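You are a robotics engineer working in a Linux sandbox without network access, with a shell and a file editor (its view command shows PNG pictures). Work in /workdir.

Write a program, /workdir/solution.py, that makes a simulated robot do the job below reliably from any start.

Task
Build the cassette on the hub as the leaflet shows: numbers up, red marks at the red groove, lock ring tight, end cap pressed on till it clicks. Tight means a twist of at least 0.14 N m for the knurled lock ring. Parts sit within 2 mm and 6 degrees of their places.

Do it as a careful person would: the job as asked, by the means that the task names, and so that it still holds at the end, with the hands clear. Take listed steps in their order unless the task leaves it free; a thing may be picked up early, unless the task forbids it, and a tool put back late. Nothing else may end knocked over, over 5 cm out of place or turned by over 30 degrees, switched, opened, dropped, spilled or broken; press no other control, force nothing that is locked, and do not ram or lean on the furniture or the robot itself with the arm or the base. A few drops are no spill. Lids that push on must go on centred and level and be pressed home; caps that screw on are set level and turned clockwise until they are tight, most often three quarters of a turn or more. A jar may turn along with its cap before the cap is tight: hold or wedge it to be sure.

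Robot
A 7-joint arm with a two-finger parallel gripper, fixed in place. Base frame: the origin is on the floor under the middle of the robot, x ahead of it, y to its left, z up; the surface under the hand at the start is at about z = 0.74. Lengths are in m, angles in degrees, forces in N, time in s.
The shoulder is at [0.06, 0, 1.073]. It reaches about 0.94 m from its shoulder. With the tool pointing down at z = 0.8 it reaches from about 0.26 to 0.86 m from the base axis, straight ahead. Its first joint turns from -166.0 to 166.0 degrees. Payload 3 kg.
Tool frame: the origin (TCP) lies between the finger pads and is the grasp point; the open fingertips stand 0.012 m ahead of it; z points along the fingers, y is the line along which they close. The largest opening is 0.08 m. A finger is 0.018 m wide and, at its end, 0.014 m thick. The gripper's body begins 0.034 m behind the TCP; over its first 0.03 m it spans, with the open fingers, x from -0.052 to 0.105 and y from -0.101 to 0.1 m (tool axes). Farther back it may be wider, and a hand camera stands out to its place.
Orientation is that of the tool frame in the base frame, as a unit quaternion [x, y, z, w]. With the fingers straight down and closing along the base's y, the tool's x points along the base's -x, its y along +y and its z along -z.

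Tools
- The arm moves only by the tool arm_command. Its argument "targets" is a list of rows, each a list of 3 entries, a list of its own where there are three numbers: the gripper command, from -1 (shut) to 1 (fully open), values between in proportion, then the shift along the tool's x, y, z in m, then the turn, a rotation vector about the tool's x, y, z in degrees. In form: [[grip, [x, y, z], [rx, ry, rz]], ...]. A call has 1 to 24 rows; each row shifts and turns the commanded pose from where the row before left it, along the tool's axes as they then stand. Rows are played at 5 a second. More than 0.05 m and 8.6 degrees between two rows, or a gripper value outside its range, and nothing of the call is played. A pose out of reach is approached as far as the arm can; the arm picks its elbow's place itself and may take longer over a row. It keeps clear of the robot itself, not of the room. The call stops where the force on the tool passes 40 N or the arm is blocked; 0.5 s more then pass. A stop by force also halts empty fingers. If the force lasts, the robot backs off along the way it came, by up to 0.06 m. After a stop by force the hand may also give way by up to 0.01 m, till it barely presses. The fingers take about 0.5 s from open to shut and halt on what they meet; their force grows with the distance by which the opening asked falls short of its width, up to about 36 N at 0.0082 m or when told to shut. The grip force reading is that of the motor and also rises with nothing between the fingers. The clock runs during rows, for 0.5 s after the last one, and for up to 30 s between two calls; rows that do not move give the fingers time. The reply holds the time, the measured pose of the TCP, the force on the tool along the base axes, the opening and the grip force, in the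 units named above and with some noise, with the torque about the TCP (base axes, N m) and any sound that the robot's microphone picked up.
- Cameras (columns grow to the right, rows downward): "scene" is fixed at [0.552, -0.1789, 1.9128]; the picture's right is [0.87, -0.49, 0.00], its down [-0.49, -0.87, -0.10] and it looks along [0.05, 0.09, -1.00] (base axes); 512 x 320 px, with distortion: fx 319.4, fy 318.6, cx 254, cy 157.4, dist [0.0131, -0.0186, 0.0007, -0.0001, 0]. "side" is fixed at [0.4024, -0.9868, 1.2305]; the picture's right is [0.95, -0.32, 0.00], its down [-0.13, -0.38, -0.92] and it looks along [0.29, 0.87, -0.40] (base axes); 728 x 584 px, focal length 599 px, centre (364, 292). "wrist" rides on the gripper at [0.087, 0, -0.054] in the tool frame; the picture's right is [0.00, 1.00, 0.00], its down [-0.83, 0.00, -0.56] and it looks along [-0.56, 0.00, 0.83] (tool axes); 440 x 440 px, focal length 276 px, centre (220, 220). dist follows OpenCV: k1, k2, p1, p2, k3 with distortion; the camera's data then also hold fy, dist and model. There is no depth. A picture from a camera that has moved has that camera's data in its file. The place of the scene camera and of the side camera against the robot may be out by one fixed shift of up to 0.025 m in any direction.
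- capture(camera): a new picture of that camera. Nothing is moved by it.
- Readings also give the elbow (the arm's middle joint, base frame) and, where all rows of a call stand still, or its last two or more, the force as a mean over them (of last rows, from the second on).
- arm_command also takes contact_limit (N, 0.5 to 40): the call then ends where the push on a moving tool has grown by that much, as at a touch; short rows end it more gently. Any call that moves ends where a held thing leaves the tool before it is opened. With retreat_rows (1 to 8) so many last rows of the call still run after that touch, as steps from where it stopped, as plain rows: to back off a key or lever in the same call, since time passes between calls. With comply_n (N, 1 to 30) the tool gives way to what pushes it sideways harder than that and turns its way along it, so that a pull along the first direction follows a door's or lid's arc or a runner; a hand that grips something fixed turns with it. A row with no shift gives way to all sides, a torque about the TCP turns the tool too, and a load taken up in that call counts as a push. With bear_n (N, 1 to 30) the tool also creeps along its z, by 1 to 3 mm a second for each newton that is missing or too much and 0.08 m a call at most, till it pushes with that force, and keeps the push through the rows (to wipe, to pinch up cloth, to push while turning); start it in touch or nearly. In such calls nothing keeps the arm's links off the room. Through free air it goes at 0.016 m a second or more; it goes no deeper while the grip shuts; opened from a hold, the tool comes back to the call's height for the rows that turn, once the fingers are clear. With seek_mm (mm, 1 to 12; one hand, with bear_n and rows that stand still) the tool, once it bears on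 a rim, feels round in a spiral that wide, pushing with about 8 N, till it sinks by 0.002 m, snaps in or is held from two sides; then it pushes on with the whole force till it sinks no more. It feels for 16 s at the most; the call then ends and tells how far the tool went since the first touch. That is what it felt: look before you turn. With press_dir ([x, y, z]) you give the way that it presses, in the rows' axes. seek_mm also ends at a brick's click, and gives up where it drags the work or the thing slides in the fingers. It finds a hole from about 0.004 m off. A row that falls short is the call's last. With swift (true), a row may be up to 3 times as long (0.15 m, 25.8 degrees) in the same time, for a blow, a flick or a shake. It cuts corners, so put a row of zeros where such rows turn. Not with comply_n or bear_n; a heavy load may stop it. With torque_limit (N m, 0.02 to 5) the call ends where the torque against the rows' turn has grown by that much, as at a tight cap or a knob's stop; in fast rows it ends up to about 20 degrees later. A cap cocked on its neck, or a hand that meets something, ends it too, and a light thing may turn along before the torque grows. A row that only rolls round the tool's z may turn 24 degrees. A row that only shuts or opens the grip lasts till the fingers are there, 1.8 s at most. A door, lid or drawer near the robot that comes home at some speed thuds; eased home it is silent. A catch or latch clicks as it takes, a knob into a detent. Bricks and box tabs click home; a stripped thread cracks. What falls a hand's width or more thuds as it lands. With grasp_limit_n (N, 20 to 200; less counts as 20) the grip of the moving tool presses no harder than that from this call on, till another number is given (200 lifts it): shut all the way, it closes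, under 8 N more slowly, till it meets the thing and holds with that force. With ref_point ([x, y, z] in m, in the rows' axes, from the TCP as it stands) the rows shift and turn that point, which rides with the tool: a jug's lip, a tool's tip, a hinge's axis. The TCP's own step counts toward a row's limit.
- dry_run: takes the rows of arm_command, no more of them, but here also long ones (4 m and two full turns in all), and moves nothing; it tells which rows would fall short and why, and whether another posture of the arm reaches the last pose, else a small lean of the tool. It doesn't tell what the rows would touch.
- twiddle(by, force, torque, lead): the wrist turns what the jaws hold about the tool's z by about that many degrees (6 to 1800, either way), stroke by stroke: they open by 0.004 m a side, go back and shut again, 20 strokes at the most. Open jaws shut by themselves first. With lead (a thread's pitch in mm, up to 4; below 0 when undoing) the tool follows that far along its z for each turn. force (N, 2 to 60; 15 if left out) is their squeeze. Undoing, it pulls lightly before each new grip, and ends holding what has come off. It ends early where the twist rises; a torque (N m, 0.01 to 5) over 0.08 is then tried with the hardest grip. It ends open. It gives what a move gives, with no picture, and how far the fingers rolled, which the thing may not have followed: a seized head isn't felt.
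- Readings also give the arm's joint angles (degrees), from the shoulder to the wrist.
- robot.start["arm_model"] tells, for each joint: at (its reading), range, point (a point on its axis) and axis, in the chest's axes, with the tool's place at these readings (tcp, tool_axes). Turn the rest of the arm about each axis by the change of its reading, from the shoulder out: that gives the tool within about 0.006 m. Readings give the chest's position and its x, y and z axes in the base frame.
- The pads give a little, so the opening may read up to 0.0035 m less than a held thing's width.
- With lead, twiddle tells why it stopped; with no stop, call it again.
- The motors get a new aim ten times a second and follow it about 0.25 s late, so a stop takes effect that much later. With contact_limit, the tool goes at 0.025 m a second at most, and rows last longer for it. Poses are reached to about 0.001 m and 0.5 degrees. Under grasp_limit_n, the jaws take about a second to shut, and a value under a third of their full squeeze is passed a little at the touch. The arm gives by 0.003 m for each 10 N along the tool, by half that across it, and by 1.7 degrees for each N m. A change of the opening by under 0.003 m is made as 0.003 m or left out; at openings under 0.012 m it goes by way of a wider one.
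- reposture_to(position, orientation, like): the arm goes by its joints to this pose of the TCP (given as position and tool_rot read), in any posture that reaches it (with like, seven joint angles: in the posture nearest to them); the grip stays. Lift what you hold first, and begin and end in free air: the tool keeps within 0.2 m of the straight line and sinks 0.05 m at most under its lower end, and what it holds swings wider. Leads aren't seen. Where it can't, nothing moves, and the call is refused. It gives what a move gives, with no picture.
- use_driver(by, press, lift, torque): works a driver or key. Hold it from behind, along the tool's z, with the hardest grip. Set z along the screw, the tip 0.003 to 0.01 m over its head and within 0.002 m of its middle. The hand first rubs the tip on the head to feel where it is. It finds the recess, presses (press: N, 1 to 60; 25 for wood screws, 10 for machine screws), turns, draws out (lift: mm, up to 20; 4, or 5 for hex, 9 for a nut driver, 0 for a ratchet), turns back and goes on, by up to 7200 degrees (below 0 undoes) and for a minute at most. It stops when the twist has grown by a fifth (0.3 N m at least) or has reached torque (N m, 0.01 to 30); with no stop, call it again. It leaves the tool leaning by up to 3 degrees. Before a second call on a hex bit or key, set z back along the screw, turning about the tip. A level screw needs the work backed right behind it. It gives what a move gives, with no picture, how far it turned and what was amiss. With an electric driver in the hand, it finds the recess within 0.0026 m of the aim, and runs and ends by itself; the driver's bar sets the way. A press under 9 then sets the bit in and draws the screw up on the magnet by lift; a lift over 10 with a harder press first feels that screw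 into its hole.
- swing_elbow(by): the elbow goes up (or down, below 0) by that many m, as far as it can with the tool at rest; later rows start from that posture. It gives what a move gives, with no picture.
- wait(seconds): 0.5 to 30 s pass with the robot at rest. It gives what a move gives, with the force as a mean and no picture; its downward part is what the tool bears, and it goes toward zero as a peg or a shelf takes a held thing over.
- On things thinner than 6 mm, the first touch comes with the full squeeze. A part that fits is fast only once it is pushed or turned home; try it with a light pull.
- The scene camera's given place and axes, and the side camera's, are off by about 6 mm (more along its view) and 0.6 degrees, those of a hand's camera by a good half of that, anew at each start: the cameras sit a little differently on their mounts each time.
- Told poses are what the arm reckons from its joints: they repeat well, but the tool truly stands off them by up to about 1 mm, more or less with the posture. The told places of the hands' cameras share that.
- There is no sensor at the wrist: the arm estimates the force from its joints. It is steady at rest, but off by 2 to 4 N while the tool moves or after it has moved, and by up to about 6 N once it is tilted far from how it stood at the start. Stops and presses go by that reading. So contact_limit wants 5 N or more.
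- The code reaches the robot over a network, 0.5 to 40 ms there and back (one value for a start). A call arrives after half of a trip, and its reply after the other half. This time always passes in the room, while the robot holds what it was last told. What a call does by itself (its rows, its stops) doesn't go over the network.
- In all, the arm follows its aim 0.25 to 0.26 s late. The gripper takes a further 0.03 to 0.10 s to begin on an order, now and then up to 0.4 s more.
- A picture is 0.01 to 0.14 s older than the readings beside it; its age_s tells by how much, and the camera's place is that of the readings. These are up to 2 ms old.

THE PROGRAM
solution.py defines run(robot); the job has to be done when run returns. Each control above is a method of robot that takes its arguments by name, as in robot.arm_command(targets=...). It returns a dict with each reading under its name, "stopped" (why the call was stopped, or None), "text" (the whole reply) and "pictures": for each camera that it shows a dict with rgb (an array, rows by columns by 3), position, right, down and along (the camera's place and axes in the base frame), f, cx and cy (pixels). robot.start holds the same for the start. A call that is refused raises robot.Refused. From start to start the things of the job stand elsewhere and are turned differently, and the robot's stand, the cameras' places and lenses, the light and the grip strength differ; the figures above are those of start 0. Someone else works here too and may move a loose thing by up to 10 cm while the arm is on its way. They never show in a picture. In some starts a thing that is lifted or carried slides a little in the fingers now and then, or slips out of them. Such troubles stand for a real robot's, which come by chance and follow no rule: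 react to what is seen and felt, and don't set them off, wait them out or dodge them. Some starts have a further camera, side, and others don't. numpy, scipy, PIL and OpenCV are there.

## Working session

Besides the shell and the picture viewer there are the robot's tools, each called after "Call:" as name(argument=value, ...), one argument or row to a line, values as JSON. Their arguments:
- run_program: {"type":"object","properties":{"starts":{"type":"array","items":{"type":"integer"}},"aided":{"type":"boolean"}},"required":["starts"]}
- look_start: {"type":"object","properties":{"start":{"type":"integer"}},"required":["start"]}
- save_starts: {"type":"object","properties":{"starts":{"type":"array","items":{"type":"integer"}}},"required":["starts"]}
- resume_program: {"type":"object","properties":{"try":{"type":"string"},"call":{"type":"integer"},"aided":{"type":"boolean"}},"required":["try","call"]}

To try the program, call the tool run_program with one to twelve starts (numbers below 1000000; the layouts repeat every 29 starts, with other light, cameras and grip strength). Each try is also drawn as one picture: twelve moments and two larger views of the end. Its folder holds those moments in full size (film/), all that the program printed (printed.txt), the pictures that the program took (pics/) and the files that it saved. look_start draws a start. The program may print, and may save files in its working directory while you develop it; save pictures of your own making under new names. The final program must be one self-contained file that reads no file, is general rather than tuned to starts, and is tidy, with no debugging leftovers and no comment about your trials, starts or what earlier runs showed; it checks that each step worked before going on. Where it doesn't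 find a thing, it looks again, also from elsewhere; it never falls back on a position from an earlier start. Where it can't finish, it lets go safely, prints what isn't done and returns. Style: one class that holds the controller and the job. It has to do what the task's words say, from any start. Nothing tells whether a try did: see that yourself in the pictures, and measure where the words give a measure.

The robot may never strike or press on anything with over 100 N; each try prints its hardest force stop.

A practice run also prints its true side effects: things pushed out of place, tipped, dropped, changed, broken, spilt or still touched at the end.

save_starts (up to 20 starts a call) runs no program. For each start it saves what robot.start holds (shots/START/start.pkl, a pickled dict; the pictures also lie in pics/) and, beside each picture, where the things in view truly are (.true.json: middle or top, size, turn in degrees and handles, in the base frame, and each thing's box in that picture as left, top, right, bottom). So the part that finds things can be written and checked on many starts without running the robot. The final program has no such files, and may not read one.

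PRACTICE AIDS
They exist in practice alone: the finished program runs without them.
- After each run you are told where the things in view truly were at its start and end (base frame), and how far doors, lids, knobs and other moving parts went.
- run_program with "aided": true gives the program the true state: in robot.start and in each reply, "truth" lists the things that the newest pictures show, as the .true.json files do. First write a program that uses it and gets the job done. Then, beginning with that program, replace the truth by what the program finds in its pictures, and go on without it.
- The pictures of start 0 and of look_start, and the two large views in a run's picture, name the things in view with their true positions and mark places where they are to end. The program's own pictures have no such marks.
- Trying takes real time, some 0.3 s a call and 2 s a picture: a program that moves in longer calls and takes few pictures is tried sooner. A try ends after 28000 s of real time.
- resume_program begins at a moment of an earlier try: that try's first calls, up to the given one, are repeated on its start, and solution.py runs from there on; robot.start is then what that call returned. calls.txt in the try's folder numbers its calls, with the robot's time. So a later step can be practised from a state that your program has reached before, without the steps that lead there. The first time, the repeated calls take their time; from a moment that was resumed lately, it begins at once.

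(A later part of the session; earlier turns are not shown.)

```bash
cd /workdir; cat src/g_job.py
```

```text
# ---------------------------------------------------------------- the controller and the job

TRAVEL = HUB_RIM + 90   # height of the fingers on the way between places

# Rounds of views over the table: azimuth, distance from the shoulder, the hand's yaw against the azimuth, its pitch.
SURVEYS = [[(azimuth, 570, 0, 18) for azimuth in (28, -8, -42)],
           [(azimuth, 640, 180, 30) for azimuth in (-40, -8, 24)],
           [(azimuth, 480, 0, 25) for azimuth in (50, 12, -26, -62)]]


class CassetteBuilder:
    """Drives the arm through the leaflet's steps and checks each of them in the wrist camera."""

    def __init__(self, robot):
        self.robot = robot
        start, model = robot.start, robot.start['arm_model']
        chest = pose_of(np.transpose(start['chest axes']), 1000 * np.array(start['chest position']))
        self.arm = Record(at=np.array(model['at']), range=np.array(model['range']),
                          axes=[chest[:3, :3] @ axis / norm(axis) for axis in model['axis']],
                          points=apply(chest, 1000 * np.array(model['point'])),
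                          tool=chest @ pose_of(np.transpose(model['tool_axes']), 1000 * np.array(model['tcp'])))
        self.steps = leaflet()
        self.done = 0               # steps finished
        self.rounds = 0             # rounds of views taken
        self.mount = CAMERA_MOUNT
        self.hub = self.table_hue = None
        self.sightings, self.pegs = [], []
        self.load = None            # what is in the fingers: the part, its pose in the tool, where it was taken
        self.last_at = None         # where the part of this step was when the hand last had or missed it
        self.clicks = 0
        self.read(start)
        self.aim = self.tool        # the commanded pose, from which rows count
        self.asked = 80.0           # the commanded opening

    # ------------------------------------------------------------ controller

    def read(self, reply):
        self.reply = reply
        self.tool = pose_of(Rotation.from_quat(reply['tool_rot']).as_matrix(), 1000 * np.array(reply['position']))
        self.opening = 1000 * reply['opening']
        self.clicks += 'snap' in str(reply.get('heard'))
        if reply.get('stopped'): print('    STOP', reply['stopped'][:75], self.tool[:3, 3].round(1), reply['ft_force'])  #D
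        if reply.get('heard'): print('    HEARD', reply['heard'])  #D
        if self.load:
            self.last_at = (self.tool @ self.load.pose)[:3, 3]
            if self.opening < self.load.part.squeeze + 2:
                print('    LOST', self.load.part.name, self.last_at.round())  #D
                self.load = None

    def play(self, rows, **limits):
        grip = float(np.clip(self.asked / 40 - 1, -1, 1))
        self.read(self.robot.arm_command(targets=[[grip, *row] for row in rows], **limits))
        if self.reply['stopped']:
            self.aim = self.tool
        return not self.reply['stopped']

    def move(self, *goals, step=40.0, step_angle=8.0, **limits):
        """Goes straight from goal to goal; tells whether it got there, with what it held."""
        rows, aims, load = [], [self.aim], self.load
        for goal in goals:
            for pose in between(aims[-1], goal, step, step_angle):
                change = inv(aims[-1]) @ pose
                way, swing = change[:3, 3].round(1), turn_vector(change).round(1)
                rows.append([(way / 1000).tolist(), swing.tolist()])
                aims.append(aims[-1] @ shift(*way) @ turn(swing))
        self.aim = aims[-1]
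        arrived = all(self.play(rows[i:i + 24], **limits) for i in range(0, len(rows), 24))
        if self.load is not load:
            return False
        return arrived or 'left the tool' in self.reply['stopped'] and self.move(goals[-1], step=step, **limits)

    def rise(self, by, **how):
        return self.move(shift(z=by) @ self.aim, **how)

    def jaws(self, opening):
        self.load = None
        if opening != self.asked:
            self.asked = opening
            self.play([[[0, 0, 0], [0, 0, 0]]] * 3)

    def hop(self, goal, joints):
        try:
            self.read(self.robot.reposture_to(position=(goal[:3, 3] / 1000).tolist(), like=joints.tolist(),
                                              orientation=Rotation.from_matrix(goal[:3, :3]).as_quat().tolist()))
        except self.robot.Refused as e:
            print('    REFUSED', e, np.round(self.reply['joint angles']), joints.round())  #D
            return False
        self.aim = self.tool if self.reply['stopped'] else goal
        return not self.reply['stopped']

    def travel(self, goal):
        """Goes up to the travelling height and over to the goal, or to above it; tells whether it got there."""
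        load, goal = self.load, at_height(goal, max(goal[2, 3], TRAVEL))
        joints = posture(self.arm, goal)[1]
        if joints is None: print('    no posture')  #D
        if joints is None or self.aim[2, 3] < TRAVEL - 5 and not self.move(at_height(self.aim, TRAVEL), step=25):
            return False
        for most in (60, 30, 20):
            start = np.array(self.reply['joint angles'])
            hops = 1 + int(abs(joints - start)[1:6].max() / most)
            for between_joints in np.linspace(start, joints, hops + 1)[1:-1]:
                via = forward(self.arm, between_joints)[0]
                if self.load is load:
                    self.hop(at_height(via, max(via[2, 3], TRAVEL + 50)), between_joints)
            if self.load is load and self.hop(goal, joints):
                return self.load is load
        return False

    def strain(self, tool):
        return posture(self.arm, tool)[0]

    def azimuth(self, place):
        return heading(place - self.arm.points[0])

    def from_hub(self, place):
        return norm(place[:2] - self.hub[:2, 3])

    def obstacles(self, pegs):
        """The hub with what is on it, the loose parts and these pegs, as upright cylinders."""
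        on_hub = HUB_BULK + [(part.radius, top) for part, top in self.steps[:self.done]]
        return np.array([(*self.hub[:2, 3], radius, self.hub[2, 3] + top) for radius, top in on_hub]
                        + [(*seen.pose[:2, 3], seen.part.radius, seen.pose[2, 3]) for seen in self.sightings]
                        + [(*peg, radius, top) for peg in pegs for radius, top in ((21, ON_PEG - 2), (16, ON_PEG))])

    # ------------------------------------------------------------ looking

    def shoot(self):
        return self.robot.capture(camera='wrist')['pictures']['wrist'], self.tool, self.opening

    def look(self):
        return make_picture(*self.shoot(), self.mount)

    def view_of(self, place, distance, yaw, pitch):
        """The tool pose that has the place in the middle of the picture."""
        return shift(*place) @ pose_of((hand(yaw, pitch) @ self.mount)[:3, :3]) @ shift(z=-distance) @ inv(self.mount)

    def look_at(self, place, distance, side=None):
        """A picture of a place from above it, or from a little to one side; as near as the arm can get."""
        self.jaws(80)
        aside = np.eye(4) if side is None else shift(*apply(turn(Z, side), (0.32 * distance, 0, 0)))
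        outward = self.azimuth(place)
        for farther in (1, 1.4, 2):
            for yaw, pitch in ((outward, 25), (outward, 10), (outward + 180, 30), (outward, -15)):
                tool = aside @ self.view_of(place, distance * farther, yaw, pitch)
                bulk = apply(tool, np.vstack([HAND_BODY, fingers(80)]))
                if ((self.hub is None or clearance(bulk, self.obstacles(self.pegs)) > 8)
                        and self.strain(tool) < 3 and self.travel(tool) and self.move(tool)):
                    return self.look()
        return self.look()

    def tour(self):
        """Shots of the table from the next round of viewpoints."""
        self.jaws(80)
        shots = []
        for azimuth, out, yaw, pitch in SURVEYS[self.rounds % len(SURVEYS)]:
            place = self.arm.points[0] * [1, 1, 0] + apply(turn(Z, azimuth), (out, 0, ON_PEG))
            if self.travel(self.view_of(place, 420, azimuth + yaw, pitch)):
                shots.append(self.shoot())
        self.rounds += 1
        return shots

    def take_stock(self, pictures):
        """Notes where the parts that are still wanted lie as they were laid out."""
        wanted = {part.name: part for part, _ in self.steps[self.done:]}.values()
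        found = [seen for picture in pictures for part in wanted
                 for seen in find(picture, part, middle_of(picture, part.lies_at), 360)]
        self.sightings = sort_out([seen for seen in found if self.from_hub(seen.pose[:3, 3]) > 40])
        self.pegs += [seen.pose[:2, 3] for seen in self.sightings if seen.part.lies_at >= ON_PEG
                      and all(norm(seen.pose[:2, 3] - peg) > 40 for peg in self.pegs)]
        print('  stock', [(s.part.name[:3], *s.pose[:2, 3].round().astype(int).tolist(), round(float(s.score), 2)) for s in self.sightings])  #D

    def get_bearings(self):
        """Calibrates the camera on the fingers, then finds the hub and the parts."""
        shots = []
        for _ in SURVEYS:
            shots += self.tour()
            narrow = []
            for opening in (45, 12):
                self.jaws(opening)
                narrow.append(self.shoot())
            self.mount, score = calibrate([make_picture(*shot) for shot in shots[-3:] + narrow])
            print('cal', (inv(CAMERA_MOUNT) @ self.mount)[:3, 3].round(2), turn_vector(inv(CAMERA_MOUNT) @ self.mount).round(2), round(score, 2))  #D
            pictures = [make_picture(*shot, self.mount) for shot in shots]
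            hubs = sort_out([seen for each in pictures for seen in find(each, HUB, middle_of(each, HUB_RIM), 240)])
            if score > 0.6 and any(self.measure_hub(seen.pose) for seen in hubs[:2]):
                self.table_hue = np.median([hue_of(picture.tones[:300]) for picture in pictures], (0, 1, 2))
                return self.take_stock(pictures)
        raise RuntimeError('the hub was not found')

    def measure_hub(self, hub):
        """Sets the hub's pose from views all round it and one that faces its groove; tells whether it is the hub."""
        def view(side):
            picture = self.look_at(hub[:3, 3], 140, side)
            return picture, hub_in(picture, hub, reach=6)

        views = [view(side) for side in (70, 180, 290)]
        groove, _ = max((groove_angle(*each) for each in views), key=lambda found: found[1])
        views.append(view(groove))
        hub = level(np.mean([pose[:3, 3] for _, pose in views], 0))
        outlines = [(picture, hub_outline(picture, hub)) for picture, _ in views]
        hub = fit(outlines, hub, (3, 3, 3, 0.01, 0.01, 0.01), (2, 1.5, 1))
        groove, red = groove_angle(views[-1][0], hub_in(views[-1][0], hub))
        print('hub', hub[:3, 3].round(2), 'groove %.1f red %.2f' % (groove % 360, red), [round(float(agreement(*view, hub)), 2) for view in outlines])  #D
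        if red > 0.1 and np.mean([agreement(*each, hub) for each in outlines]) > 0.5:
            self.hub = level(hub[:3, 3], groove)
        return self.hub is not None

    def inspect(self, part, places):
        """A close look from two sides: the part as it lies near one of these places over each other, or None."""
        middle = np.mean(places, 0)
        sides = self.azimuth(middle) + np.array([115, -115])
        if 20 < self.from_hub(middle) < 150:
            sides = heading(middle - self.hub[:3, 3]) + np.array([50, -50])
        pictures = [self.look_at(middle, 160, side) for side in sides]
        pose = max((settle(pictures, part, place) for place in places), key=lambda each: match(pictures, part, each))
        score, coloured = match(pictures, part, pose), any(has_colour(each, part, pose) for each in pictures)
        print('    INSPECT', middle.round(), '->', pose[:3, 3].round(1), 'lean %.0f sc %.2f' % (lean(pose), score), coloured)  #D
        if score < part.least or not coloured or self.is_noted(pictures[0], pose):
            return None
        if lean(pose) < 2:
            pose = level(pose[:3, 3], heading(pose[:3, 0]))
        return Record(part=part, pose=pose, score=score, picture=pictures[0])

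    def is_noted(self, picture, pose):
        """Whether what shows at this pose is one of the parts that still wait for their turn."""
        return any(norm(on_plane(picture, project(picture, pose[:3, 3]), seen.pose[2, 3]) - seen.pose[:3, 3]) < 4
                   for seen in self.sightings)

    def pick_out(self, part, picture, place):
        """Follows up the likeliest signs of a fallen part in a picture from above a place."""
        lying = [level((*place[:2], z + part.thickness)) for z in (TABLE, BOARD, ON_PEG - 2)]
        rough = hunches(picture, part, lying, 340, 30)
        rough += hunches(picture, part, tilted(part, (*place[:2], BOARD + 8)), 60, 4)
        if self.done and self.from_hub(place) < 200:
            on_stack = self.hub @ shift(z=self.steps[self.done - 1][1] + part.thickness + 2)
            rough += hunches(picture, part, [on_stack], 80, 4)
        rough = sort_out([Record(part=part, pose=pose, score=match([picture], part, pose)) for pose in rough
                          if has_colour(picture, part, pose) and not self.is_noted(picture, pose)], 8)
        print('    hunches', [(*s.pose[:3, 3].round().astype(int).tolist(), round(float(s.score), 2)) for s in rough[:5]])  #D
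        for hunch in rough[:2]:
            seen = hunch.score > part.least - 0.15 and self.inspect(part, [hunch.pose[:3, 3]])
            if seen:
                return Record(**{**vars(seen), 'picture': picture})
        return None

    def search(self, part, place):
        """Looks for a part that fell or was moved: on the hub if it was near there, and round the place."""
        if self.from_hub(place) < 45 and place[2] > HUB_RIM - 50:
            heights = np.arange(max(part.thickness, 3), self.steps[self.done][1] - 3, -15)
            seen = self.inspect(part, [self.hub[:3, 3] + Z * z for z in heights] or [place])
            if seen:
                return seen
        for side in (None, 110, 250):
            seen = self.pick_out(part, self.look_at(np.r_[place[:2], BOARD], 350, side), place)
            if seen:
                return seen
        return None

    def noted(self, part):
        """Takes the best sighting of the part off the list."""
        index = next((index for index, seen in enumerate(self.sightings) if seen.part is part), None)
        return None if index is None else self.sightings.pop(index)

    def locate(self, part):
        """The part: where it was last, or where it was noted, or wherever more rounds over the table show it."""
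        seen = self.last_at is not None and self.search(part, self.last_at) or self.noted(part)
        for _ in SURVEYS:
            if not seen:
                pictures = [make_picture(*shot, self.mount) for shot in self.tour()]
< truncated lines 272-351 >
..., misses):
        """Grips the part and lifts it; tells whether it is in the fingers."""
        part, grip = seen.part, self.choose_grip(seen, misses)
        if grip is None:
            return False
        self.jaws(part.opening)
        pose = self.home_in(seen, grip)
        if pose is None:
            return False
        self.land(pose @ grip, part.slack)
        if part.slide:
            self.move(shift(*apply(turn(Z, heading(-self.aim[:3, 0])), part.slide)) @ self.aim, step=0.5)
        if part.round:
            pose = pose @ turn(Z, heading(grip[:3, 1]) - 90)
        origin, expected = self.tool, inv(self.tool) @ pose
        self.jaws(part.squeeze)
        print('    op %.1f' % self.opening, self.reply['finger_force'])  #D
        if abs(self.opening - part.width) < 2.5:
            self.load = Record(part=part, pose=expected, origin=origin)
            if (self.rise(8, step=2) and self.rise(25, step=15) and self.in_hand(self.look())
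                    and lean(inv(expected) @ self.load.pose) < 18):
                return True
        print('    take failed op %.1f' % self.opening)  #D
        misses.append(origin)
        self.put_back(part)
        return False

    def set_down(self, goal):
        """Lowers what is held to the goal, or until it touches, and lets go."""
        part = self.load.part
        if (norm((goal - self.aim)[:2, 3]) < 5 or self.travel(goal)) and self.move(shift(z=12) @ goal, step=25):
            self.move(goal, step=2, contact_limit=6)
        self.jaws(part.opening)

    def put_back(self, part):
        """Returns a part that is still in the fingers to where it was taken from."""
        if self.load:
            print('    PUTBACK')  #D
            self.set_down(shift(z=0.5) @ self.load.origin)
        self.jaws(part.opening)
        self.rise(25, step=10)

    def in_hand(self, picture):
        """Finds the held part in a picture, wherever it has slid; tells whether it shows."""
        if not self.load:
            return False
        part, pose, pivot = self.load.part, picture.tool @ self.load.pose, picture.tool @ shift(*LOW_CORNER)
        play, most = ((3, 1, 3, 0.5, 4, 1), 24) if part.round else ((3, 3, 3, 4, 4, 3), 36)
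        slides = [pivot @ shift(x, 0, z) @ turn(Y, swing) @ inv(pivot) @ pose
                  for x in range(-6, 7) for z in range(-6, 9, 2) for swing in range(-most, most + 1, 2)]
        poses = [refine([picture], part, pose, play, (5, 4, 3, 2, 1.5)),
                 refine([picture], part, best_pose(picture, edges_of(part, pose, picture), slides), play)]
        scores = [match([picture], part, each) for each in poses]
        p = poses[int(scores[1] > scores[0] + 0.04)]  #D
        print('    held', (inv(pose) @ p)[:3, 3].round(1), turn_vector(inv(pose) @ p).round(1), 'sc', np.round(scores, 2), 'op %.1f' % self.opening)  #D
        self.load.pose = inv(picture.tool) @ poses[int(scores[1] > scores[0] + 0.04)]
        return max(scores) > 0.3

    # ------------------------------------------------------------ making room

    def free_spot(self, seen):
        """The nearest place on bare table where the hand can take the part from above, past the finished stack."""
        patch = np.vstack([circle(radius, 0, 24)[:, :3] for radius in (5, 22, 38, 54)])
        spots = around(at_height(seen.pose, TABLE), 200, 20)[:, :3, 3]
        for spot in sorted(spots, key=lambda spot: norm(spot - seen.pose[:3, 3])):
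            itself = norm((spot + patch - seen.pose[:3, 3])[:, :2], axis=1) < seen.part.radius + 12
            if (self.from_hub(spot) > 160 and 300 < norm(spot[:2] - self.arm.points[0, :2]) < 720
                    and all(norm(spot[:2] - other.pose[:2, 3]) > 75 for other in self.sightings)
                    and (bare(seen.picture, spot + patch, self.table_hue) | itself).all()):
                return spot
        return None

    def look_again(self, part):
        """Has the lock ring or end cap looked for afresh, as they stand loose on the table."""
        seen = self.noted(part)
        self.last_at = None if seen is None else seen.pose[:3, 3]

    def make_room(self, part):
        """Moves the lock ring or end cap away from the hub, where the stack would keep the hand from it."""
        self.look_again(part)
        misses = []
        for _ in range(6):
            seen = self.locate(part)
            spot = self.free_spot(seen) if self.from_hub(seen.pose[:3, 3]) < 140 else None
            if spot is None:
                self.sightings.append(seen)
                break
            if self.take(seen, misses):
                print('    spot', spot.round())  #D
                upright = level(spot + Z * (part.thickness - 0.5), heading((self.tool @ self.load.pose)[:3, 0]))
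                self.set_down(upright @ inv(self.load.pose))
        self.last_at = None

    # ------------------------------------------------------------ the stack

    def best_turn(self):
        """How to turn the held part on the hub: its mark to the groove, or else as suits the arm."""
        part = self.load.part
        turns = [turn(Z, angle) for angle in range(0, 360, 360 if part.teeth else 60 if part is GUARD else 30)]
        return min(turns, key=lambda each: self.strain(self.hub @ each @ inv(self.load.pose)))

    def thread_on(self):
        """Brings the held part down over the splines until they guide it; tells whether it is on them."""
        load, hub, twist, bias = self.load, self.hub, self.best_turn(), np.zeros(2)
        part = load.part
        side = heading(-(twist @ inv(load.pose))[:3, 0] if part.pinched else (twist @ inv(load.pose))[:3, 1])
        extra = max(part.thickness - 1.8, 0) if part.teeth else 0

        def tool(height, off=0.0, tilt=0.0):
            entry = turn(Z, side) @ shift(off, 0, height) @ turn(Y, tilt) @ turn(Z, -side)
            return shift(*bias) @ hub @ entry @ twist @ inv(load.pose)

        def sight():
            nonlocal hub
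            picture = self.look()
            if not self.in_hand(picture):
                return False
            hub = hub_in(picture, hub, picture.tool @ load.pose)
            r = inv(hub) @ picture.tool @ load.pose @ inv(twist)  #D
            print('    sight', r[:3, 3].round(1), turn_vector(r).round(1), 'hub', (hub - self.hub)[:2, 3].round(1), 'q %.2f' % agreement(picture, hub_outline(picture, hub, picture.tool @ load.pose), hub), 'e', (self.tool - self.aim)[:3, 3].round(1), 'F', self.reply['ft_force'])  #D
            return True

        if not (self.travel(tool(0)) and self.move(tool(part.thickness + 24), step=20) and sight()):
            return False
        for attempt in range(6):
            self.move(tool(extra + 6), step=5, contact_limit=12)
            if not sight():
                return False
            if part is GUARD:
                return self.move(tool(-33), step=5) and sight() and self.move(tool(-39), step=1)
            # The low side of the tilted bore dips outside the rim and is drawn against it; then the part is levelled.
            dip = extra - 0.4 - 0.3 * min(attempt, 2)
            self.move(tool(extra + 5, 1.2, 5.5), tool(dip + 2.2, 1.2, 5.5), tool(dip + 2, -0.9, 5.5),
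                      tool(dip - 0.5, -0.7), tool(1.0 if extra else -2.2, -0.2), step=1, step_angle=1.5)
            if not sight():
                return False
            off = (self.tool @ load.pose - hub)[:3, 3]
            if off[2] + 0.29 * lean(self.tool @ load.pose) < extra + 0.8:
                return True
            print('    BLOCKED', apply(turn(Z, -side) @ inv(level((0, 0, 0), heading(hub[:3, 0]))), off).round(1))  #D
            bias = np.clip(bias - 0.6 * off[:2], -1, 1)
        return False

    def is_seated(self, part, top):
        """Whether the part shows on its seat: from where the hand is, or else from another side."""
        if self.from_hub(self.last_at) > 45:
            return False
        return (shows_seated(self.look(), part, self.hub, top)
                or shows_seated(self.look_at(self.hub[:3, 3], 140, self.azimuth(self.hub[:3, 3]) + 140),
                                part, self.hub, top))

    def is_jammed(self, seen):
        """Whether a sprocket has gone on the splines askew."""
        off = inv(self.hub) @ seen.pose
        return seen.part.teeth and norm(off[:2, 3]) < 2 and off[2, 3] < -0.5 and abs(heading(off[:3, 0])) < 4

    def push_level(self, seen):
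        """Presses lightly on the high side of a sprocket on the splines, so that it slides down."""
        part, high = seen.part, heading(-seen.pose[:3, 2])
        grip = leaning_grips([high - heading(seen.pose[:3, 0])], part.radius - 8, 0)[0]
        self.jaws(0)
        print('    PUSH', seen.pose[:3, 3].round(1), lean(seen.pose))  #D
        if self.travel(seen.pose @ grip) and self.move(shift(z=8) @ seen.pose @ grip, step=20):
            self.move(level(seen.pose[:3, 3] - Z, heading(seen.pose[:3, 0])) @ grip, step=1.5, contact_limit=10)
        self.move(at_height(self.aim, self.hub[2, 3] + 30), step=10)

    def stack(self, part, top):
        """Puts the guard, the shim, a spacer or a sprocket on the hub."""
        misses = []
        for _ in range(8):
            seen = self.locate(part)
            if self.is_jammed(seen):
                self.push_level(seen)
            elif not self.take(seen, misses):
                continue
            elif self.thread_on():
                self.jaws(part.opening)
                self.move(at_height(self.aim, self.hub[2, 3] + 30), step=10)
            else:
                print('    NOTON op %.1f' % self.opening)  #D
                self.put_back(part)
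            if self.is_seated(part, top):
                return
        raise RuntimeError(f'the {part.name} did not go on')

    # ------------------------------------------------------------ lock ring and end cap

    def over_axle(self):
        """Holds the lock ring or end cap upright over the axle; gives the pose that it has there at the rim's height."""
        load, axis = self.load, level(self.hub[:3, 3], self.azimuth(self.hub[:3, 3]) + 45)
        hover = shift(z=load.part.thickness + 38)
        if norm((axis @ inv(load.pose) - self.aim)[:2, 3]) > 10 and not self.travel(axis @ inv(load.pose)):
            return None
        picture = self.move(hover @ axis @ inv(load.pose), step=20) and self.look()
        if not (picture and self.in_hand(picture)):
            return None
        if load.part is LOCK_RING:
            axis = hub_in(picture, axis)
        else:
            top = shift(z=self.steps[self.done - 1][1])
            ring = best_pose(picture, LOCK_RING.outline, around(axis @ top, 1.8, 0.3))
            axis = fit([(picture, LOCK_RING.outline)], ring, (2, 2, 0.05, 0.01, 0.01, 0.01), (1.5, 1)) @ inv(top)
        print('    axis', (axis - self.hub)[:2, 3].round(1))  #D
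        return axis if self.move(hover @ axis @ inv(load.pose), step=3, step_angle=3) else None

    def tighten(self, axis, top):
        """Turns the lock ring clockwise until the twist has twice risen to well over what is asked."""
        tight = 0
        for turns in range(14):
            self.move(shift(z=max(top + 0.5, LOCK_RING.thickness - 1 - turns)) @ axis @ LOCK_RING.grips[0], step=2)
            self.read(self.robot.twiddle(by=360, lead=1.0, torque=0.25, force=20))
            self.aim, self.asked = self.tool, self.opening
            print('    tw', (self.tool - axis @ LOCK_RING.grips[0])[:3, 3].round(1), self.reply.get('fingers rolled'))  #D
            tight = tight + 1 if 'torque asked' in (self.reply['stopped'] or '') else 0
            if tight == 2:
                break
        self.jaws(60)
        self.rise(35, step=15)
        return tight == 2

    def screw_on(self, part, top):
        """Sets the lock ring level on its thread and turns it until it is tight."""
        self.look_again(part)
        misses = []
        for _ in range(6):
            if not self.take(self.locate(part), misses):
                continue
            axis = self.over_axle()
            if axis is None or not self.move(shift(z=part.thickness + 4) @ axis @ inv(self.load.pose), step=5):
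                self.put_back(part)
                continue
            self.move(shift(z=part.thickness) @ axis @ inv(self.load.pose), step=1)
            print('    ring at', (self.last_at - axis[:3, 3]).round(1), self.reply['ft_force'])  #D
            self.jaws(part.opening)
            if self.tighten(axis, top) and self.is_seated(part, top):
                return
        raise RuntimeError('the lock ring is not tight')

    def push_home(self, axis, top):
        """Presses the held end cap down the axle; tells whether it clicked."""
        load, clicks = self.load, self.clicks
        self.move(shift(z=top + 15) @ axis @ inv(load.pose), step=5)
        for height in np.arange(top + 13, top - 10, -1.5):
            clicked = self.clicks > clicks
            if not (self.load and self.move(shift(z=height) @ axis @ inv(load.pose), step=1)):
                break
            if clicked or self.reply['ft_force'][2] > 32:
                break
        print('    cap', (self.tool @ load.pose - axis)[:3, 3].round(1), round(height, 1), self.reply['ft_force'], self.clicks > clicks)  #D
        self.move(self.tool)
        return self.clicks > clicks

    def press_on(self, part, top):
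        """Presses the end cap on the axle until it clicks."""
        self.look_again(part)
        misses = []
        for _ in range(6):
            if not (self.load or self.take(self.locate(part), misses)):
                continue
            axis = self.over_axle()
            if axis is None:
                self.put_back(part)
            elif self.push_home(axis, top):
                self.jaws(part.opening + 10)
                self.rise(30, step=15)
                if self.is_seated(part, top):
                    return
        raise RuntimeError('the end cap did not click on')

    # ------------------------------------------------------------ the whole job

    def build(self):
        try:
            self.get_bearings()
            for part in (LOCK_RING, END_CAP):
                self.make_room(part)
            for part, top in self.steps:
                print('*', part.name, self.reply['clock'])  #D
                action = self.screw_on if part is LOCK_RING else self.press_on if part is END_CAP else self.stack
                action(part, top)
                self.done, self.last_at = self.done + 1, None
        except (RuntimeError, self.robot.Refused) as trouble:
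            print(f'Stopped: {trouble}. Not done:', ', '.join(part.name for part, _ in self.steps[self.done:]))
            if self.load:
                self.put_back(self.load.part)
        else:
            print('The cassette is built: lock ring tight, end cap clicked on.')
        self.move(at_height(self.aim, max(self.aim[2, 3], TRAVEL + 40)))


def run(robot):
    CassetteBuilder(robot).build()
```

```bash
cd /workdir; sed -n 268,356p src/g_job.py
```

```text
        seen = self.last_at is not None and self.search(part, self.last_at) or self.noted(part)
        for _ in SURVEYS:
            if not seen:
                pictures = [make_picture(*shot, self.mount) for shot in self.tour()]
                self.take_stock(pictures)
                seen = self.noted(part)
                for picture in pictures:
                    seen = seen or self.pick_out(part, picture, middle_of(picture, BOARD)[:3, 3])
        if not seen:
            raise RuntimeError(f'the {part.name} was not found')
        self.last_at = seen.pose[:3, 3]
        return seen

    # ------------------------------------------------------------ taking things

    def choose_grip(self, seen, misses):
        """The grip that leaves the hand most room and the arm at ease, and is least like those that missed."""
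        part, pose = seen.part, seen.pose
        others = [peg for peg in self.pegs if norm(peg - pose[:2, 3]) > 2 or lean(pose) > 3]
        underside = apply(pose, circle(part.radius - 2, -part.thickness)[:, :3])[:, 2].min()
        floor = BOARD if len(others) < len(self.pegs) else underside
        obstacles = self.obstacles(others)
        ground = np.vstack([obstacles, [(*peg, 60, BOARD) for peg in self.pegs] + [(0, 0, np.inf, TABLE)]])
        grips, costs = part.grips + part.second_grips, []
        for index, grip in enumerate(grips):
            tool = pose @ grip
            tips = apply(tool, fingers(part.opening, part.width)) + Z * 1.5
            room, finger_room = clearance(apply(tool, HAND_BODY), ground), clearance(tips, obstacles)
            cost = 2 * max(0, 1 - room / 25) ** 2 + 2 * max(0, 1 - finger_room / 3) + lean(tool @ turn(X, 180)) / 100
            cost += 1.5 * (index >= len(part.grips)) + sum(2 * (norm(turn_vector(inv(tool) @ miss)) < 25) for miss in misses)
            if underside < TABLE + 4:
                prints = box((-12, 12), (part.width / 2 + 9, part.opening / 2 + 20), (12, 12))
                prints = apply(tool, np.vstack([prints, prints * [1, -1, 1]])) * [1, 1, 0] + Z * (TABLE + 5)
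                cost += (2 if part.pinched else 8) * (1 - bare(seen.picture, prints, self.table_hue).mean())
            costs.append(cost if room > 3 and finger_room > 0 and tips[:, 2].min() > floor else np.inf)
        best, least = None, np.inf
        for index in np.argsort(costs):
            cost, tool = costs[index], pose @ grips[index]
            for each in [tool, at_height(tool, TRAVEL)] + [self.hub @ grips[index]] * (2 if part.teeth else 0):
                cost += self.strain(each) / 2 if cost < least - 0.01 else np.inf
            if cost < least:
                best, least = grips[index], cost
        if best is None: print('  NOGRIP', part.name, np.isfinite(costs).sum())  #D
        if best is not None: print('  grip %s cost %.2f #%d/%d room %.0f %.1f yaw %.0f pitch %.0f' % (part.name, least, [g is best for g in grips].index(True), len(part.grips), clearance(apply(pose @ best, HAND_BODY), ground), clearance(apply(pose @ best, fingers(part.opening, part.width)) + Z * 1.5, obstacles), heading(-(seen.pose @ best)[:3, 0]), lean(best @ turn(X, 180))))  #D
        return best

    def home_in(self, seen, grip):
        """Brings the open fingers down to just over the part; gives its exact pose, or None if it is not there."""
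        part, pose = seen.part, seen.pose
        if not (self.travel(pose @ grip) and self.move(shift(z=30) @ pose @ grip, step=30)):
            return None
        picture = self.look()
        found = find(picture, part, pose, 15)
        if not found:
            print('    not at hover')  #D
            return None
        off = heading((inv(pose) @ found[0].pose)[:3, 0])
        if part.teeth and abs(off) > 12:
            print('    mark differs')  #D
            return None
        tilt = 2 if lean(pose) > 1 else 0.01
        pose = found[0].pose @ turn(Z, -off if part.round else -60 * round(off / 60))
        pose = refine([picture], part, pose, (2, 2, 2, tilt, tilt, 2))
        dip = -apply(grip, [LOW_CORNER, LOW_CORNER * [-1, 1, 1]])[:, 2].min()
        self.move(shift(z=dip + 5) @ pose @ grip, step=15)
        picture = self.look()
        first = pose  #D
        pose = refine([picture], part, pose, (2, 2, 1, tilt, tilt, 2))
        print('    hover', pose[:3, 3].round(1), 'd', (pose - seen.pose)[:3, 3].round(1), (pose - first)[:3, 3].round(1), 'lean %.1f sc %.2f %.2f' % (lean(pose), found[0].score, match([picture], part, pose)))  #D
        return pose if match([picture], part, pose) > part.least else None

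    def land(self, goal, slack):
        """Lowers the open fingers to the goal, again and with a corrected aim until they stand within the slack."""
        aim, over = goal, self.aim[2, 3] - goal[2, 3]
        for attempt in range(7):
            self.move(aim, step=2, contact_limit=9)
            off = apply(self.tool, LOW_CORNER) - apply(goal, LOW_CORNER)
            print('    down', apply(turn(Z, -heading(-goal[:3, 0])), off).round(1), 'F', self.reply['ft_force'])  #D
            if norm(off[:2]) < slack * (1 + attempt / 8) and (off[2] < 1.8 or attempt) or attempt == 6:
                return
            aim = shift(*-0.6 * off[:2]) @ aim
            self.move(shift(z=over - 2) @ aim, step=4)

    def take(self, seen, misses):
        """Grips the part and lifts it; tells whether it is in the fingers."""
        part, grip = seen.part, self.choose_grip(seen, misses)
        if grip is None:
            return False
        self.jaws(part.opening)
```

```bash
cd /workdir; cat src/a_geo.py src/b_pic.py src/c_out.py
```

```text
"""Builds the 12-32 cassette on its hub, guided by the wrist camera.

Lengths are in millimetres and angles in degrees; poses are 4 x 4 matrices.
A part's frame lies in the middle of its top face, with x towards its red mark.
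The hub's frame lies in the middle of the splined body's rim, with x towards the red groove.
"""
from types import SimpleNamespace as Record

import cv2
import numpy as np
from scipy.spatial.transform import Rotation

X, Y, Z = np.eye(3)
inv = np.linalg.inv
norm = np.linalg.norm


# ---------------------------------------------------------------- poses

def pose_of(rotation, place=(0, 0, 0)):
    pose = np.eye(4)
    pose[:3, :3], pose[:3, 3] = rotation, place
    return pose


def shift(x=0.0, y=0.0, z=0.0):
    return pose_of(np.eye(3), (x, y, z))


def turn(axis, angle=1.0):
    """A turn about an axis; without an angle, the axis is a rotation vector in degrees."""
    return pose_of(cv2.Rodrigues(np.radians(np.multiply(axis, angle), dtype=float))[0])


def turn_vector(pose):
    return Rotation.from_matrix(pose[:3, :3]).as_rotvec(degrees=True)


def apply(pose, points):
    return np.asarray(points, float) @ pose[:3, :3].T + pose[:3, 3]


def heading(vector):
    return np.degrees(np.arctan2(vector[1], vector[0]))


def lean(pose):
    """How far the pose's z stands from upright."""
    return np.degrees(np.arccos(min(pose[2, 2], 1.0)))


def wrap(angle):
    return (angle + 180) % 360 - 180


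def level(place, yaw=0.0):
    return shift(*place) @ turn(Z, yaw)


def at_height(pose, z):
    return shift(z=z - pose[2, 3]) @ pose


def hand(yaw, pitch):
    """Fingers down; the hand leans by pitch towards yaw, and the camera stands on the other side."""
    return turn(Z, yaw) @ turn(Y, 180 + pitch)


def between(start, goal, step, step_angle):
    """Poses along the straight way from start to goal, the goal included."""
    way, swing = goal[:3, 3] - start[:3, 3], turn_vector(inv(start) @ goal)
    count = int(max(1, np.ceil(norm(way) / step), np.ceil(norm(swing) / step_angle)))
    return [shift(*way * share) @ start @ turn(swing, share) for share in np.arange(1, count + 1) / count]


# ---------------------------------------------------------------- pictures

CAMERA_MOUNT = shift(86.6, 0, -54.2) @ turn(Y, -34.22) @ turn(Z, 90)

# One finger in the tool's axes, with y counted from its pad: the blocks that hide the view, and its clear edges.
FINGER_BLOCKS = [np.array([[x, y, z] for x in (-10, 10) for y in (-1.5, 15.5) for z in (-7, 12.5)]),
                 np.array([[x, y, z] for x in (-11, 11) for y, z in ((7, -5), (17, -5), (8, -34), (35, -34))])]
FINGER_EDGES = np.array([[8.8, 2.0, 9.6, 9.14, 13.0, 9.71], [8.7, 9.24, 8.51, 8.9, 9.2, -3.95],
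                         [8.63, 14.39, 8.44, 8.98, 14.35, -4.01], [7.99, 7.93, -5.64, -6.5, 7.92, -5.61],
                         [-8.27, 6.49, -5.53, -8.04, 0.82, -5.5], [8.96, 16.38, -6.78, 9.91, 22.78, -17.88],
                         [9.17, 8.59, -7.15, 9.98, 16.43, -20.4], [-9.22, 8.7, -7.12, -9.62, 13.9, -16.44]])


def make_picture(shot, tool, opening, mount=CAMERA_MOUNT):
    """A wrist picture, placed by the tool's reading and the camera's calibrated mount."""
    tones = cv2.GaussianBlur(np.sqrt(shot['rgb'].astype(np.float32)), (0, 0), 0.7)
    picture = Record(tones=tones, opening=opening, tool=tool, camera=tool @ mount, focal=shot['f'],
                     centre=np.array([shot['cx'], shot['cy']]), white=np.percentile(tones, 99.5))
    free = np.zeros(tones.shape[:2], np.uint8)
    free[3:-3, 3:-3] = 1
    for side in (1, -1):
        for block in FINGER_BLOCKS:
            corners = project(picture, apply(tool, (block + Y * opening / 2) * [1, side, 1]))
            cv2.fillConvexPoly(free, cv2.convexHull(corners.round().astype(np.int32)), 0)
    picture.free = free
    return picture


def project(picture, points):
    seen = apply(inv(picture.camera), points)
    return seen[..., :2] / np.maximum(seen[..., 2:], 1) * picture.focal + picture.centre


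def on_plane(picture, pixel, z):
    """The point at height z that a pixel shows."""
    ray = picture.camera[:3, :3] @ [*(np.asarray(pixel) - picture.centre) / picture.focal, 1]
    return picture.camera[:3, 3] + ray * (z - picture.camera[2, 3]) / ray[2]


def middle_of(picture, z):
    """The level plane at height z, from the point in the middle of the picture."""
    return level(on_plane(picture, picture.centre, z))


def sample(image, pixels, mode=cv2.INTER_LINEAR):
    grid = pixels.reshape(-1, pixels.shape[-2], 2).astype(np.float32)
    return cv2.remap(image, grid, None, mode).reshape(pixels.shape[:-1] + image.shape[2:])


def in_sight(picture, pixels):
    return sample(picture.free, pixels, cv2.INTER_NEAREST) > 0


def grain_of(tones):
    """For each pixel, twice the direction of its edge as a vector that is long where the edge is clear."""
    dx, dy = (cv2.Sobel(tones, cv2.CV_32F, *order, scale=1 / 8) for order in ((1, 0), (0, 1)))
    xx, xy, yy = (cv2.GaussianBlur((a * b).sum(2), (0, 0), 0.6) for a, b in ((dx, dx), (dx, dy), (dy, dy)))
    return np.dstack([xx - yy, 2 * xy]) / (xx + yy + 0.15)[..., None]


def outline_pixels(picture, outline, poses):
    """Where an outline shows at one or many poses, and its normals there."""
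    rotation, place = np.swapaxes(poses[..., :3, :3], -1, -2), poses[..., None, :3, 3]
    points = outline[:, :3] @ rotation + place
    pixels = project(picture, points)
    along = project(picture, points + 0.1 * outline[:, 3:] @ rotation) - pixels
    along /= norm(along, axis=-1, keepdims=True) + 1e-9
    return points, pixels, along[..., ::-1] * [1, -1]


def agreement(picture, outline, poses):
    """How well the picture's edges run along an outline at each pose: 0 by chance, 1 at best."""
    if not hasattr(picture, 'grain'):
        picture.grain = grain_of(picture.tones)
    _, pixels, normals = outline_pixels(picture, outline, np.asarray(poses))
    grain, seen = sample(picture.grain, pixels), in_sight(picture, pixels)
    nx, ny = normals[..., 0], normals[..., 1]
    match = grain[..., 0] * (nx * nx - ny * ny) + grain[..., 1] * 2 * nx * ny
    return (match * seen).sum(-1) / np.maximum(seen.sum(-1), 0.5 * len(outline))


def agreements(picture, outline, poses):
    return np.concatenate([agreement(picture, outline, poses[i:i + 1000]) for i in range(0, len(poses), 1000)])


def best_pose(picture, outline, poses):
    poses = np.reshape(poses, (-1, 4, 4))
    return poses[agreements(picture, outline, poses).argmax()]


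def around(pose, reach, step):
    """The pose shifted over a level grid."""
    steps = np.arange(-reach, reach + step / 2, step)
    return np.array([shift(x, y) for x in steps for y in steps]) @ pose


def nearest_edges(picture, pixels, normals, window):
    """The distance along each normal to the likeliest edge within the window, and its weight."""
    steps = np.arange(-window - 1, window + 1.01, 0.5)
    profile = sample(picture.tones, pixels[:, None] + normals[:, None] * steps[:, None], cv2.INTER_CUBIC)
    slope = norm(profile[:, 2:] - profile[:, :-2], axis=2)
    before, here, after, steps = slope[:, :-2], slope[:, 1:-1], slope[:, 2:], steps[2:-2]
    merit = here * (here >= after) * (here > before) * np.exp(-0.5 * (steps / window) ** 2)
    pick = np.arange(len(pixels)), merit.argmax(1)
    bend = np.minimum(before[pick] - 2 * here[pick] + after[pick], -1e-6)
    found = (merit[pick] > 0.3) & in_sight(picture, pixels)
    distance = steps[pick[1]] + 0.25 * (before[pick] - after[pick]) / bend
    return distance * found, np.minimum(here[pick], 1) * found


def fit(views, pose, play, windows=(3, 2, 1.5)):
    """Refines a pose on the edges of (picture, outline) pairs.

    play says how far it may be off along, and about, its own axes.
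    """
    start, change = pose, np.zeros(6)
    axes = np.kron(np.eye(2), pose[:3, :3])
    stiffness = axes @ np.diag(0.5 / np.square(play)) @ axes.T
    scale = np.array([1, 1, 1, *np.radians([1, 1, 1])])
    for window in windows:
        slopes, gaps, weights = [], [], []
        for picture, outline in views:
            points, pixels, normals = outline_pixels(picture, outline, pose)
            gap, weight = nearest_edges(picture, pixels, normals, window)
            slope = np.stack([((project(picture, points + 0.1 * axis) - pixels) * normals).sum(1) * 10
                              for axis in (X, Y, Z)], 1)
            slopes.append(np.hstack([slope, np.cross(points - pose[:3, 3], slope)]) * scale)
            gaps.append(gap)
            weights.append(weight)
        slope, gap, weight = np.vstack(slopes), np.concatenate(gaps), np.concatenate(weights) ** 2
        gap = gap + slope @ change
        for softness in (2, 1, 0.6, 0.4, 0.4, 0.4):
            trust = weight / (1 + ((gap - slope @ change) / softness) ** 2)
            change = np.linalg.solve(slope.T * trust @ slope + stiffness, slope.T * trust @ gap)
        pose = pose_of(turn(change[3:])[:3, :3] @ start[:3, :3], start[:3, 3] + change[:3])
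    return pose


# ---------------------------------------------------------------- outlines: rows of a point and the edge's direction

def circle(radius, z=0.0, count=40, angles=None):
    a = np.radians(np.linspace(0, 360, count, endpoint=False) if angles is None else angles)
    return np.stack([radius * np.cos(a), radius * np.sin(a), 0 * a + z, -np.sin(a), np.cos(a), 0 * a], 1)


def segment(start, end, count):
    way = np.subtract(end, start)
    return np.hstack([np.linspace(start, end, count), np.tile(way / norm(way), (count, 1))])


def turned(outline, angles):
    """Copies of an outline, turned about z by each of the angles."""
    return np.vstack([apply(turn(Z, a), np.reshape(outline, (-1, 3))).reshape(-1, 6) for a in angles])


def windows_outline(inner, outer, half_spoke):
    """The six windows between the spokes."""
    count = int((outer - inner) / 4) + 1
    sides = [segment((inner + 1.6, y, 0), (outer - 2, y, 0), count) for y in (half_spoke, -half_spoke)]
    arcs = [circle(inner, angles=(22, 30, 38)), circle(outer, angles=np.linspace(14, 46, 6))]
    return turned(np.vstack(sides + arcs), range(0, 360, 60))


def teeth_outline(teeth, tip):
    tooth = [[tip, 0, 0, 0, 1, 0], [tip - 1, 1.85, 0, -0.91, 0.41, 0], [tip - 1, -1.85, 0, 0.91, 0.41, 0],
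             [tip - 4, 3.35, 0, -0.9, 0.44, 0], [tip - 4, -3.35, 0, 0.9, 0.44, 0],
             *circle(tip - 5.6, angles=[180 / teeth])]
    return turned(np.array(tooth), 90 + 360 * np.arange(teeth) / teeth)


def fingers_outline(opening):
    finger = np.vstack([segment(edge[:3], edge[3:], 6) for edge in FINGER_EDGES])
    finger[:, 1] += opening / 2
    return np.vstack([finger, finger * [1, -1, 1, 1, -1, 1]])


def crossing(outline, eye, z):
    """Where the lines from an outline's points to the eye pass the height z."""
    points = outline[:, :3]
    return (points + (eye - points) * ((z - points[:, 2]) / (eye[2] - points[:, 2]))[:, None])[:, :2]


def past_body(outline, eye, depth):
    """Which points of a part that sits so deep on the hub are not hidden by the splined body."""
    return np.all([norm(crossing(outline, eye, z), axis=1) > 16.6 for z in np.linspace(0.1, depth, 6)], 0)


def flanks(radius, low, high, eye):
    """The two straight edges that an upright cylinder shows to an eye beside it."""
    if norm(eye[:2]) < 2.5 * radius:
        return np.zeros((0, 6))
    spread = np.degrees(np.arccos(radius / norm(eye[:2])))
    return turned(segment((radius, 0, low), (radius, 0, high), int((high - low) / 2) + 2),
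                  heading(eye) + np.array([spread, -spread]))


def tube_outline(outer, inner, height, eye):
    """The edges of a tube under z = 0; of a low one only those that stand against the background."""
    near, far = (0, -height) if eye[2] > -height / 2 else (-height, 0)
    rim, bore = circle(outer, far), circle(inner, far)
    wall_shows, bore_shows = rim[:, :2] @ eye[:2] > outer ** 2, bore[:, :2] @ eye[:2] < inner ** 2
    edges = [rim[wall_shows], bore[bore_shows & (norm(crossing(bore, eye, near), axis=1) < inner)]]
    if height < 5:
        return np.vstack(edges + [circle(outer, near)[~wall_shows], circle(inner, near)[~bore_shows]])
    return np.vstack([edges[0], circle(outer, near), circle(inner, near), flanks(outer, 1 - height, -1, eye)])


def hub_outline(picture, hub, part=None):
    """What shows of the hub's rim, shoulder and axle; through the bore alone where a part is over them."""
    eye = apply(inv(hub), picture.camera[:3, 3])
    low = np.vstack([circle(14.65, 0, 48), circle(16.15, 0, 48), circle(9.05, 2.2, 32)])
    for radius, z in [(9.7, 2.6)] + [(7.7, z) for z in np.linspace(2.8, 14.5, 8)]:
        low = low[(low[:, 2] > z - 0.5) | (norm(crossing(low, eye, z), axis=1) > radius)]
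    chamfer = circle(7.3, 13.1, 24)
    edges = np.vstack([low, circle(6.05, 14.8, 24), chamfer[norm(crossing(chamfer, eye, 14.8), axis=1) > 6.7],
                       flanks(7.3, 5, 12.5, eye)])
    if part is not None:
        middle = apply(inv(hub), part[:3, 3])
        for z in (middle[2], middle[2] - 2):
            edges = edges[(edges[:, 2] > z + 1) | (norm(crossing(edges, eye, z) - middle[:2], axis=1) < 16)]
    return edges


# ---------------------------------------------------------------- colours, from tones that are roots of the pixel values

def redness(tones):
    return (tones[..., 0] - tones[..., 1:].max(-1)) / (tones.mean(-1) + 2)


def blueness(tones):
    return (tones[..., 2] - tones[..., :2].max(-1)) / (tones.mean(-1) + 2)


def yellowness(tones):
    return (tones[..., :2].min(-1) - tones[..., 2]) / (tones.mean(-1) + 2)


def tones_at(picture, pose, points):
    return sample(picture.tones, project(picture, apply(pose, points)))
```

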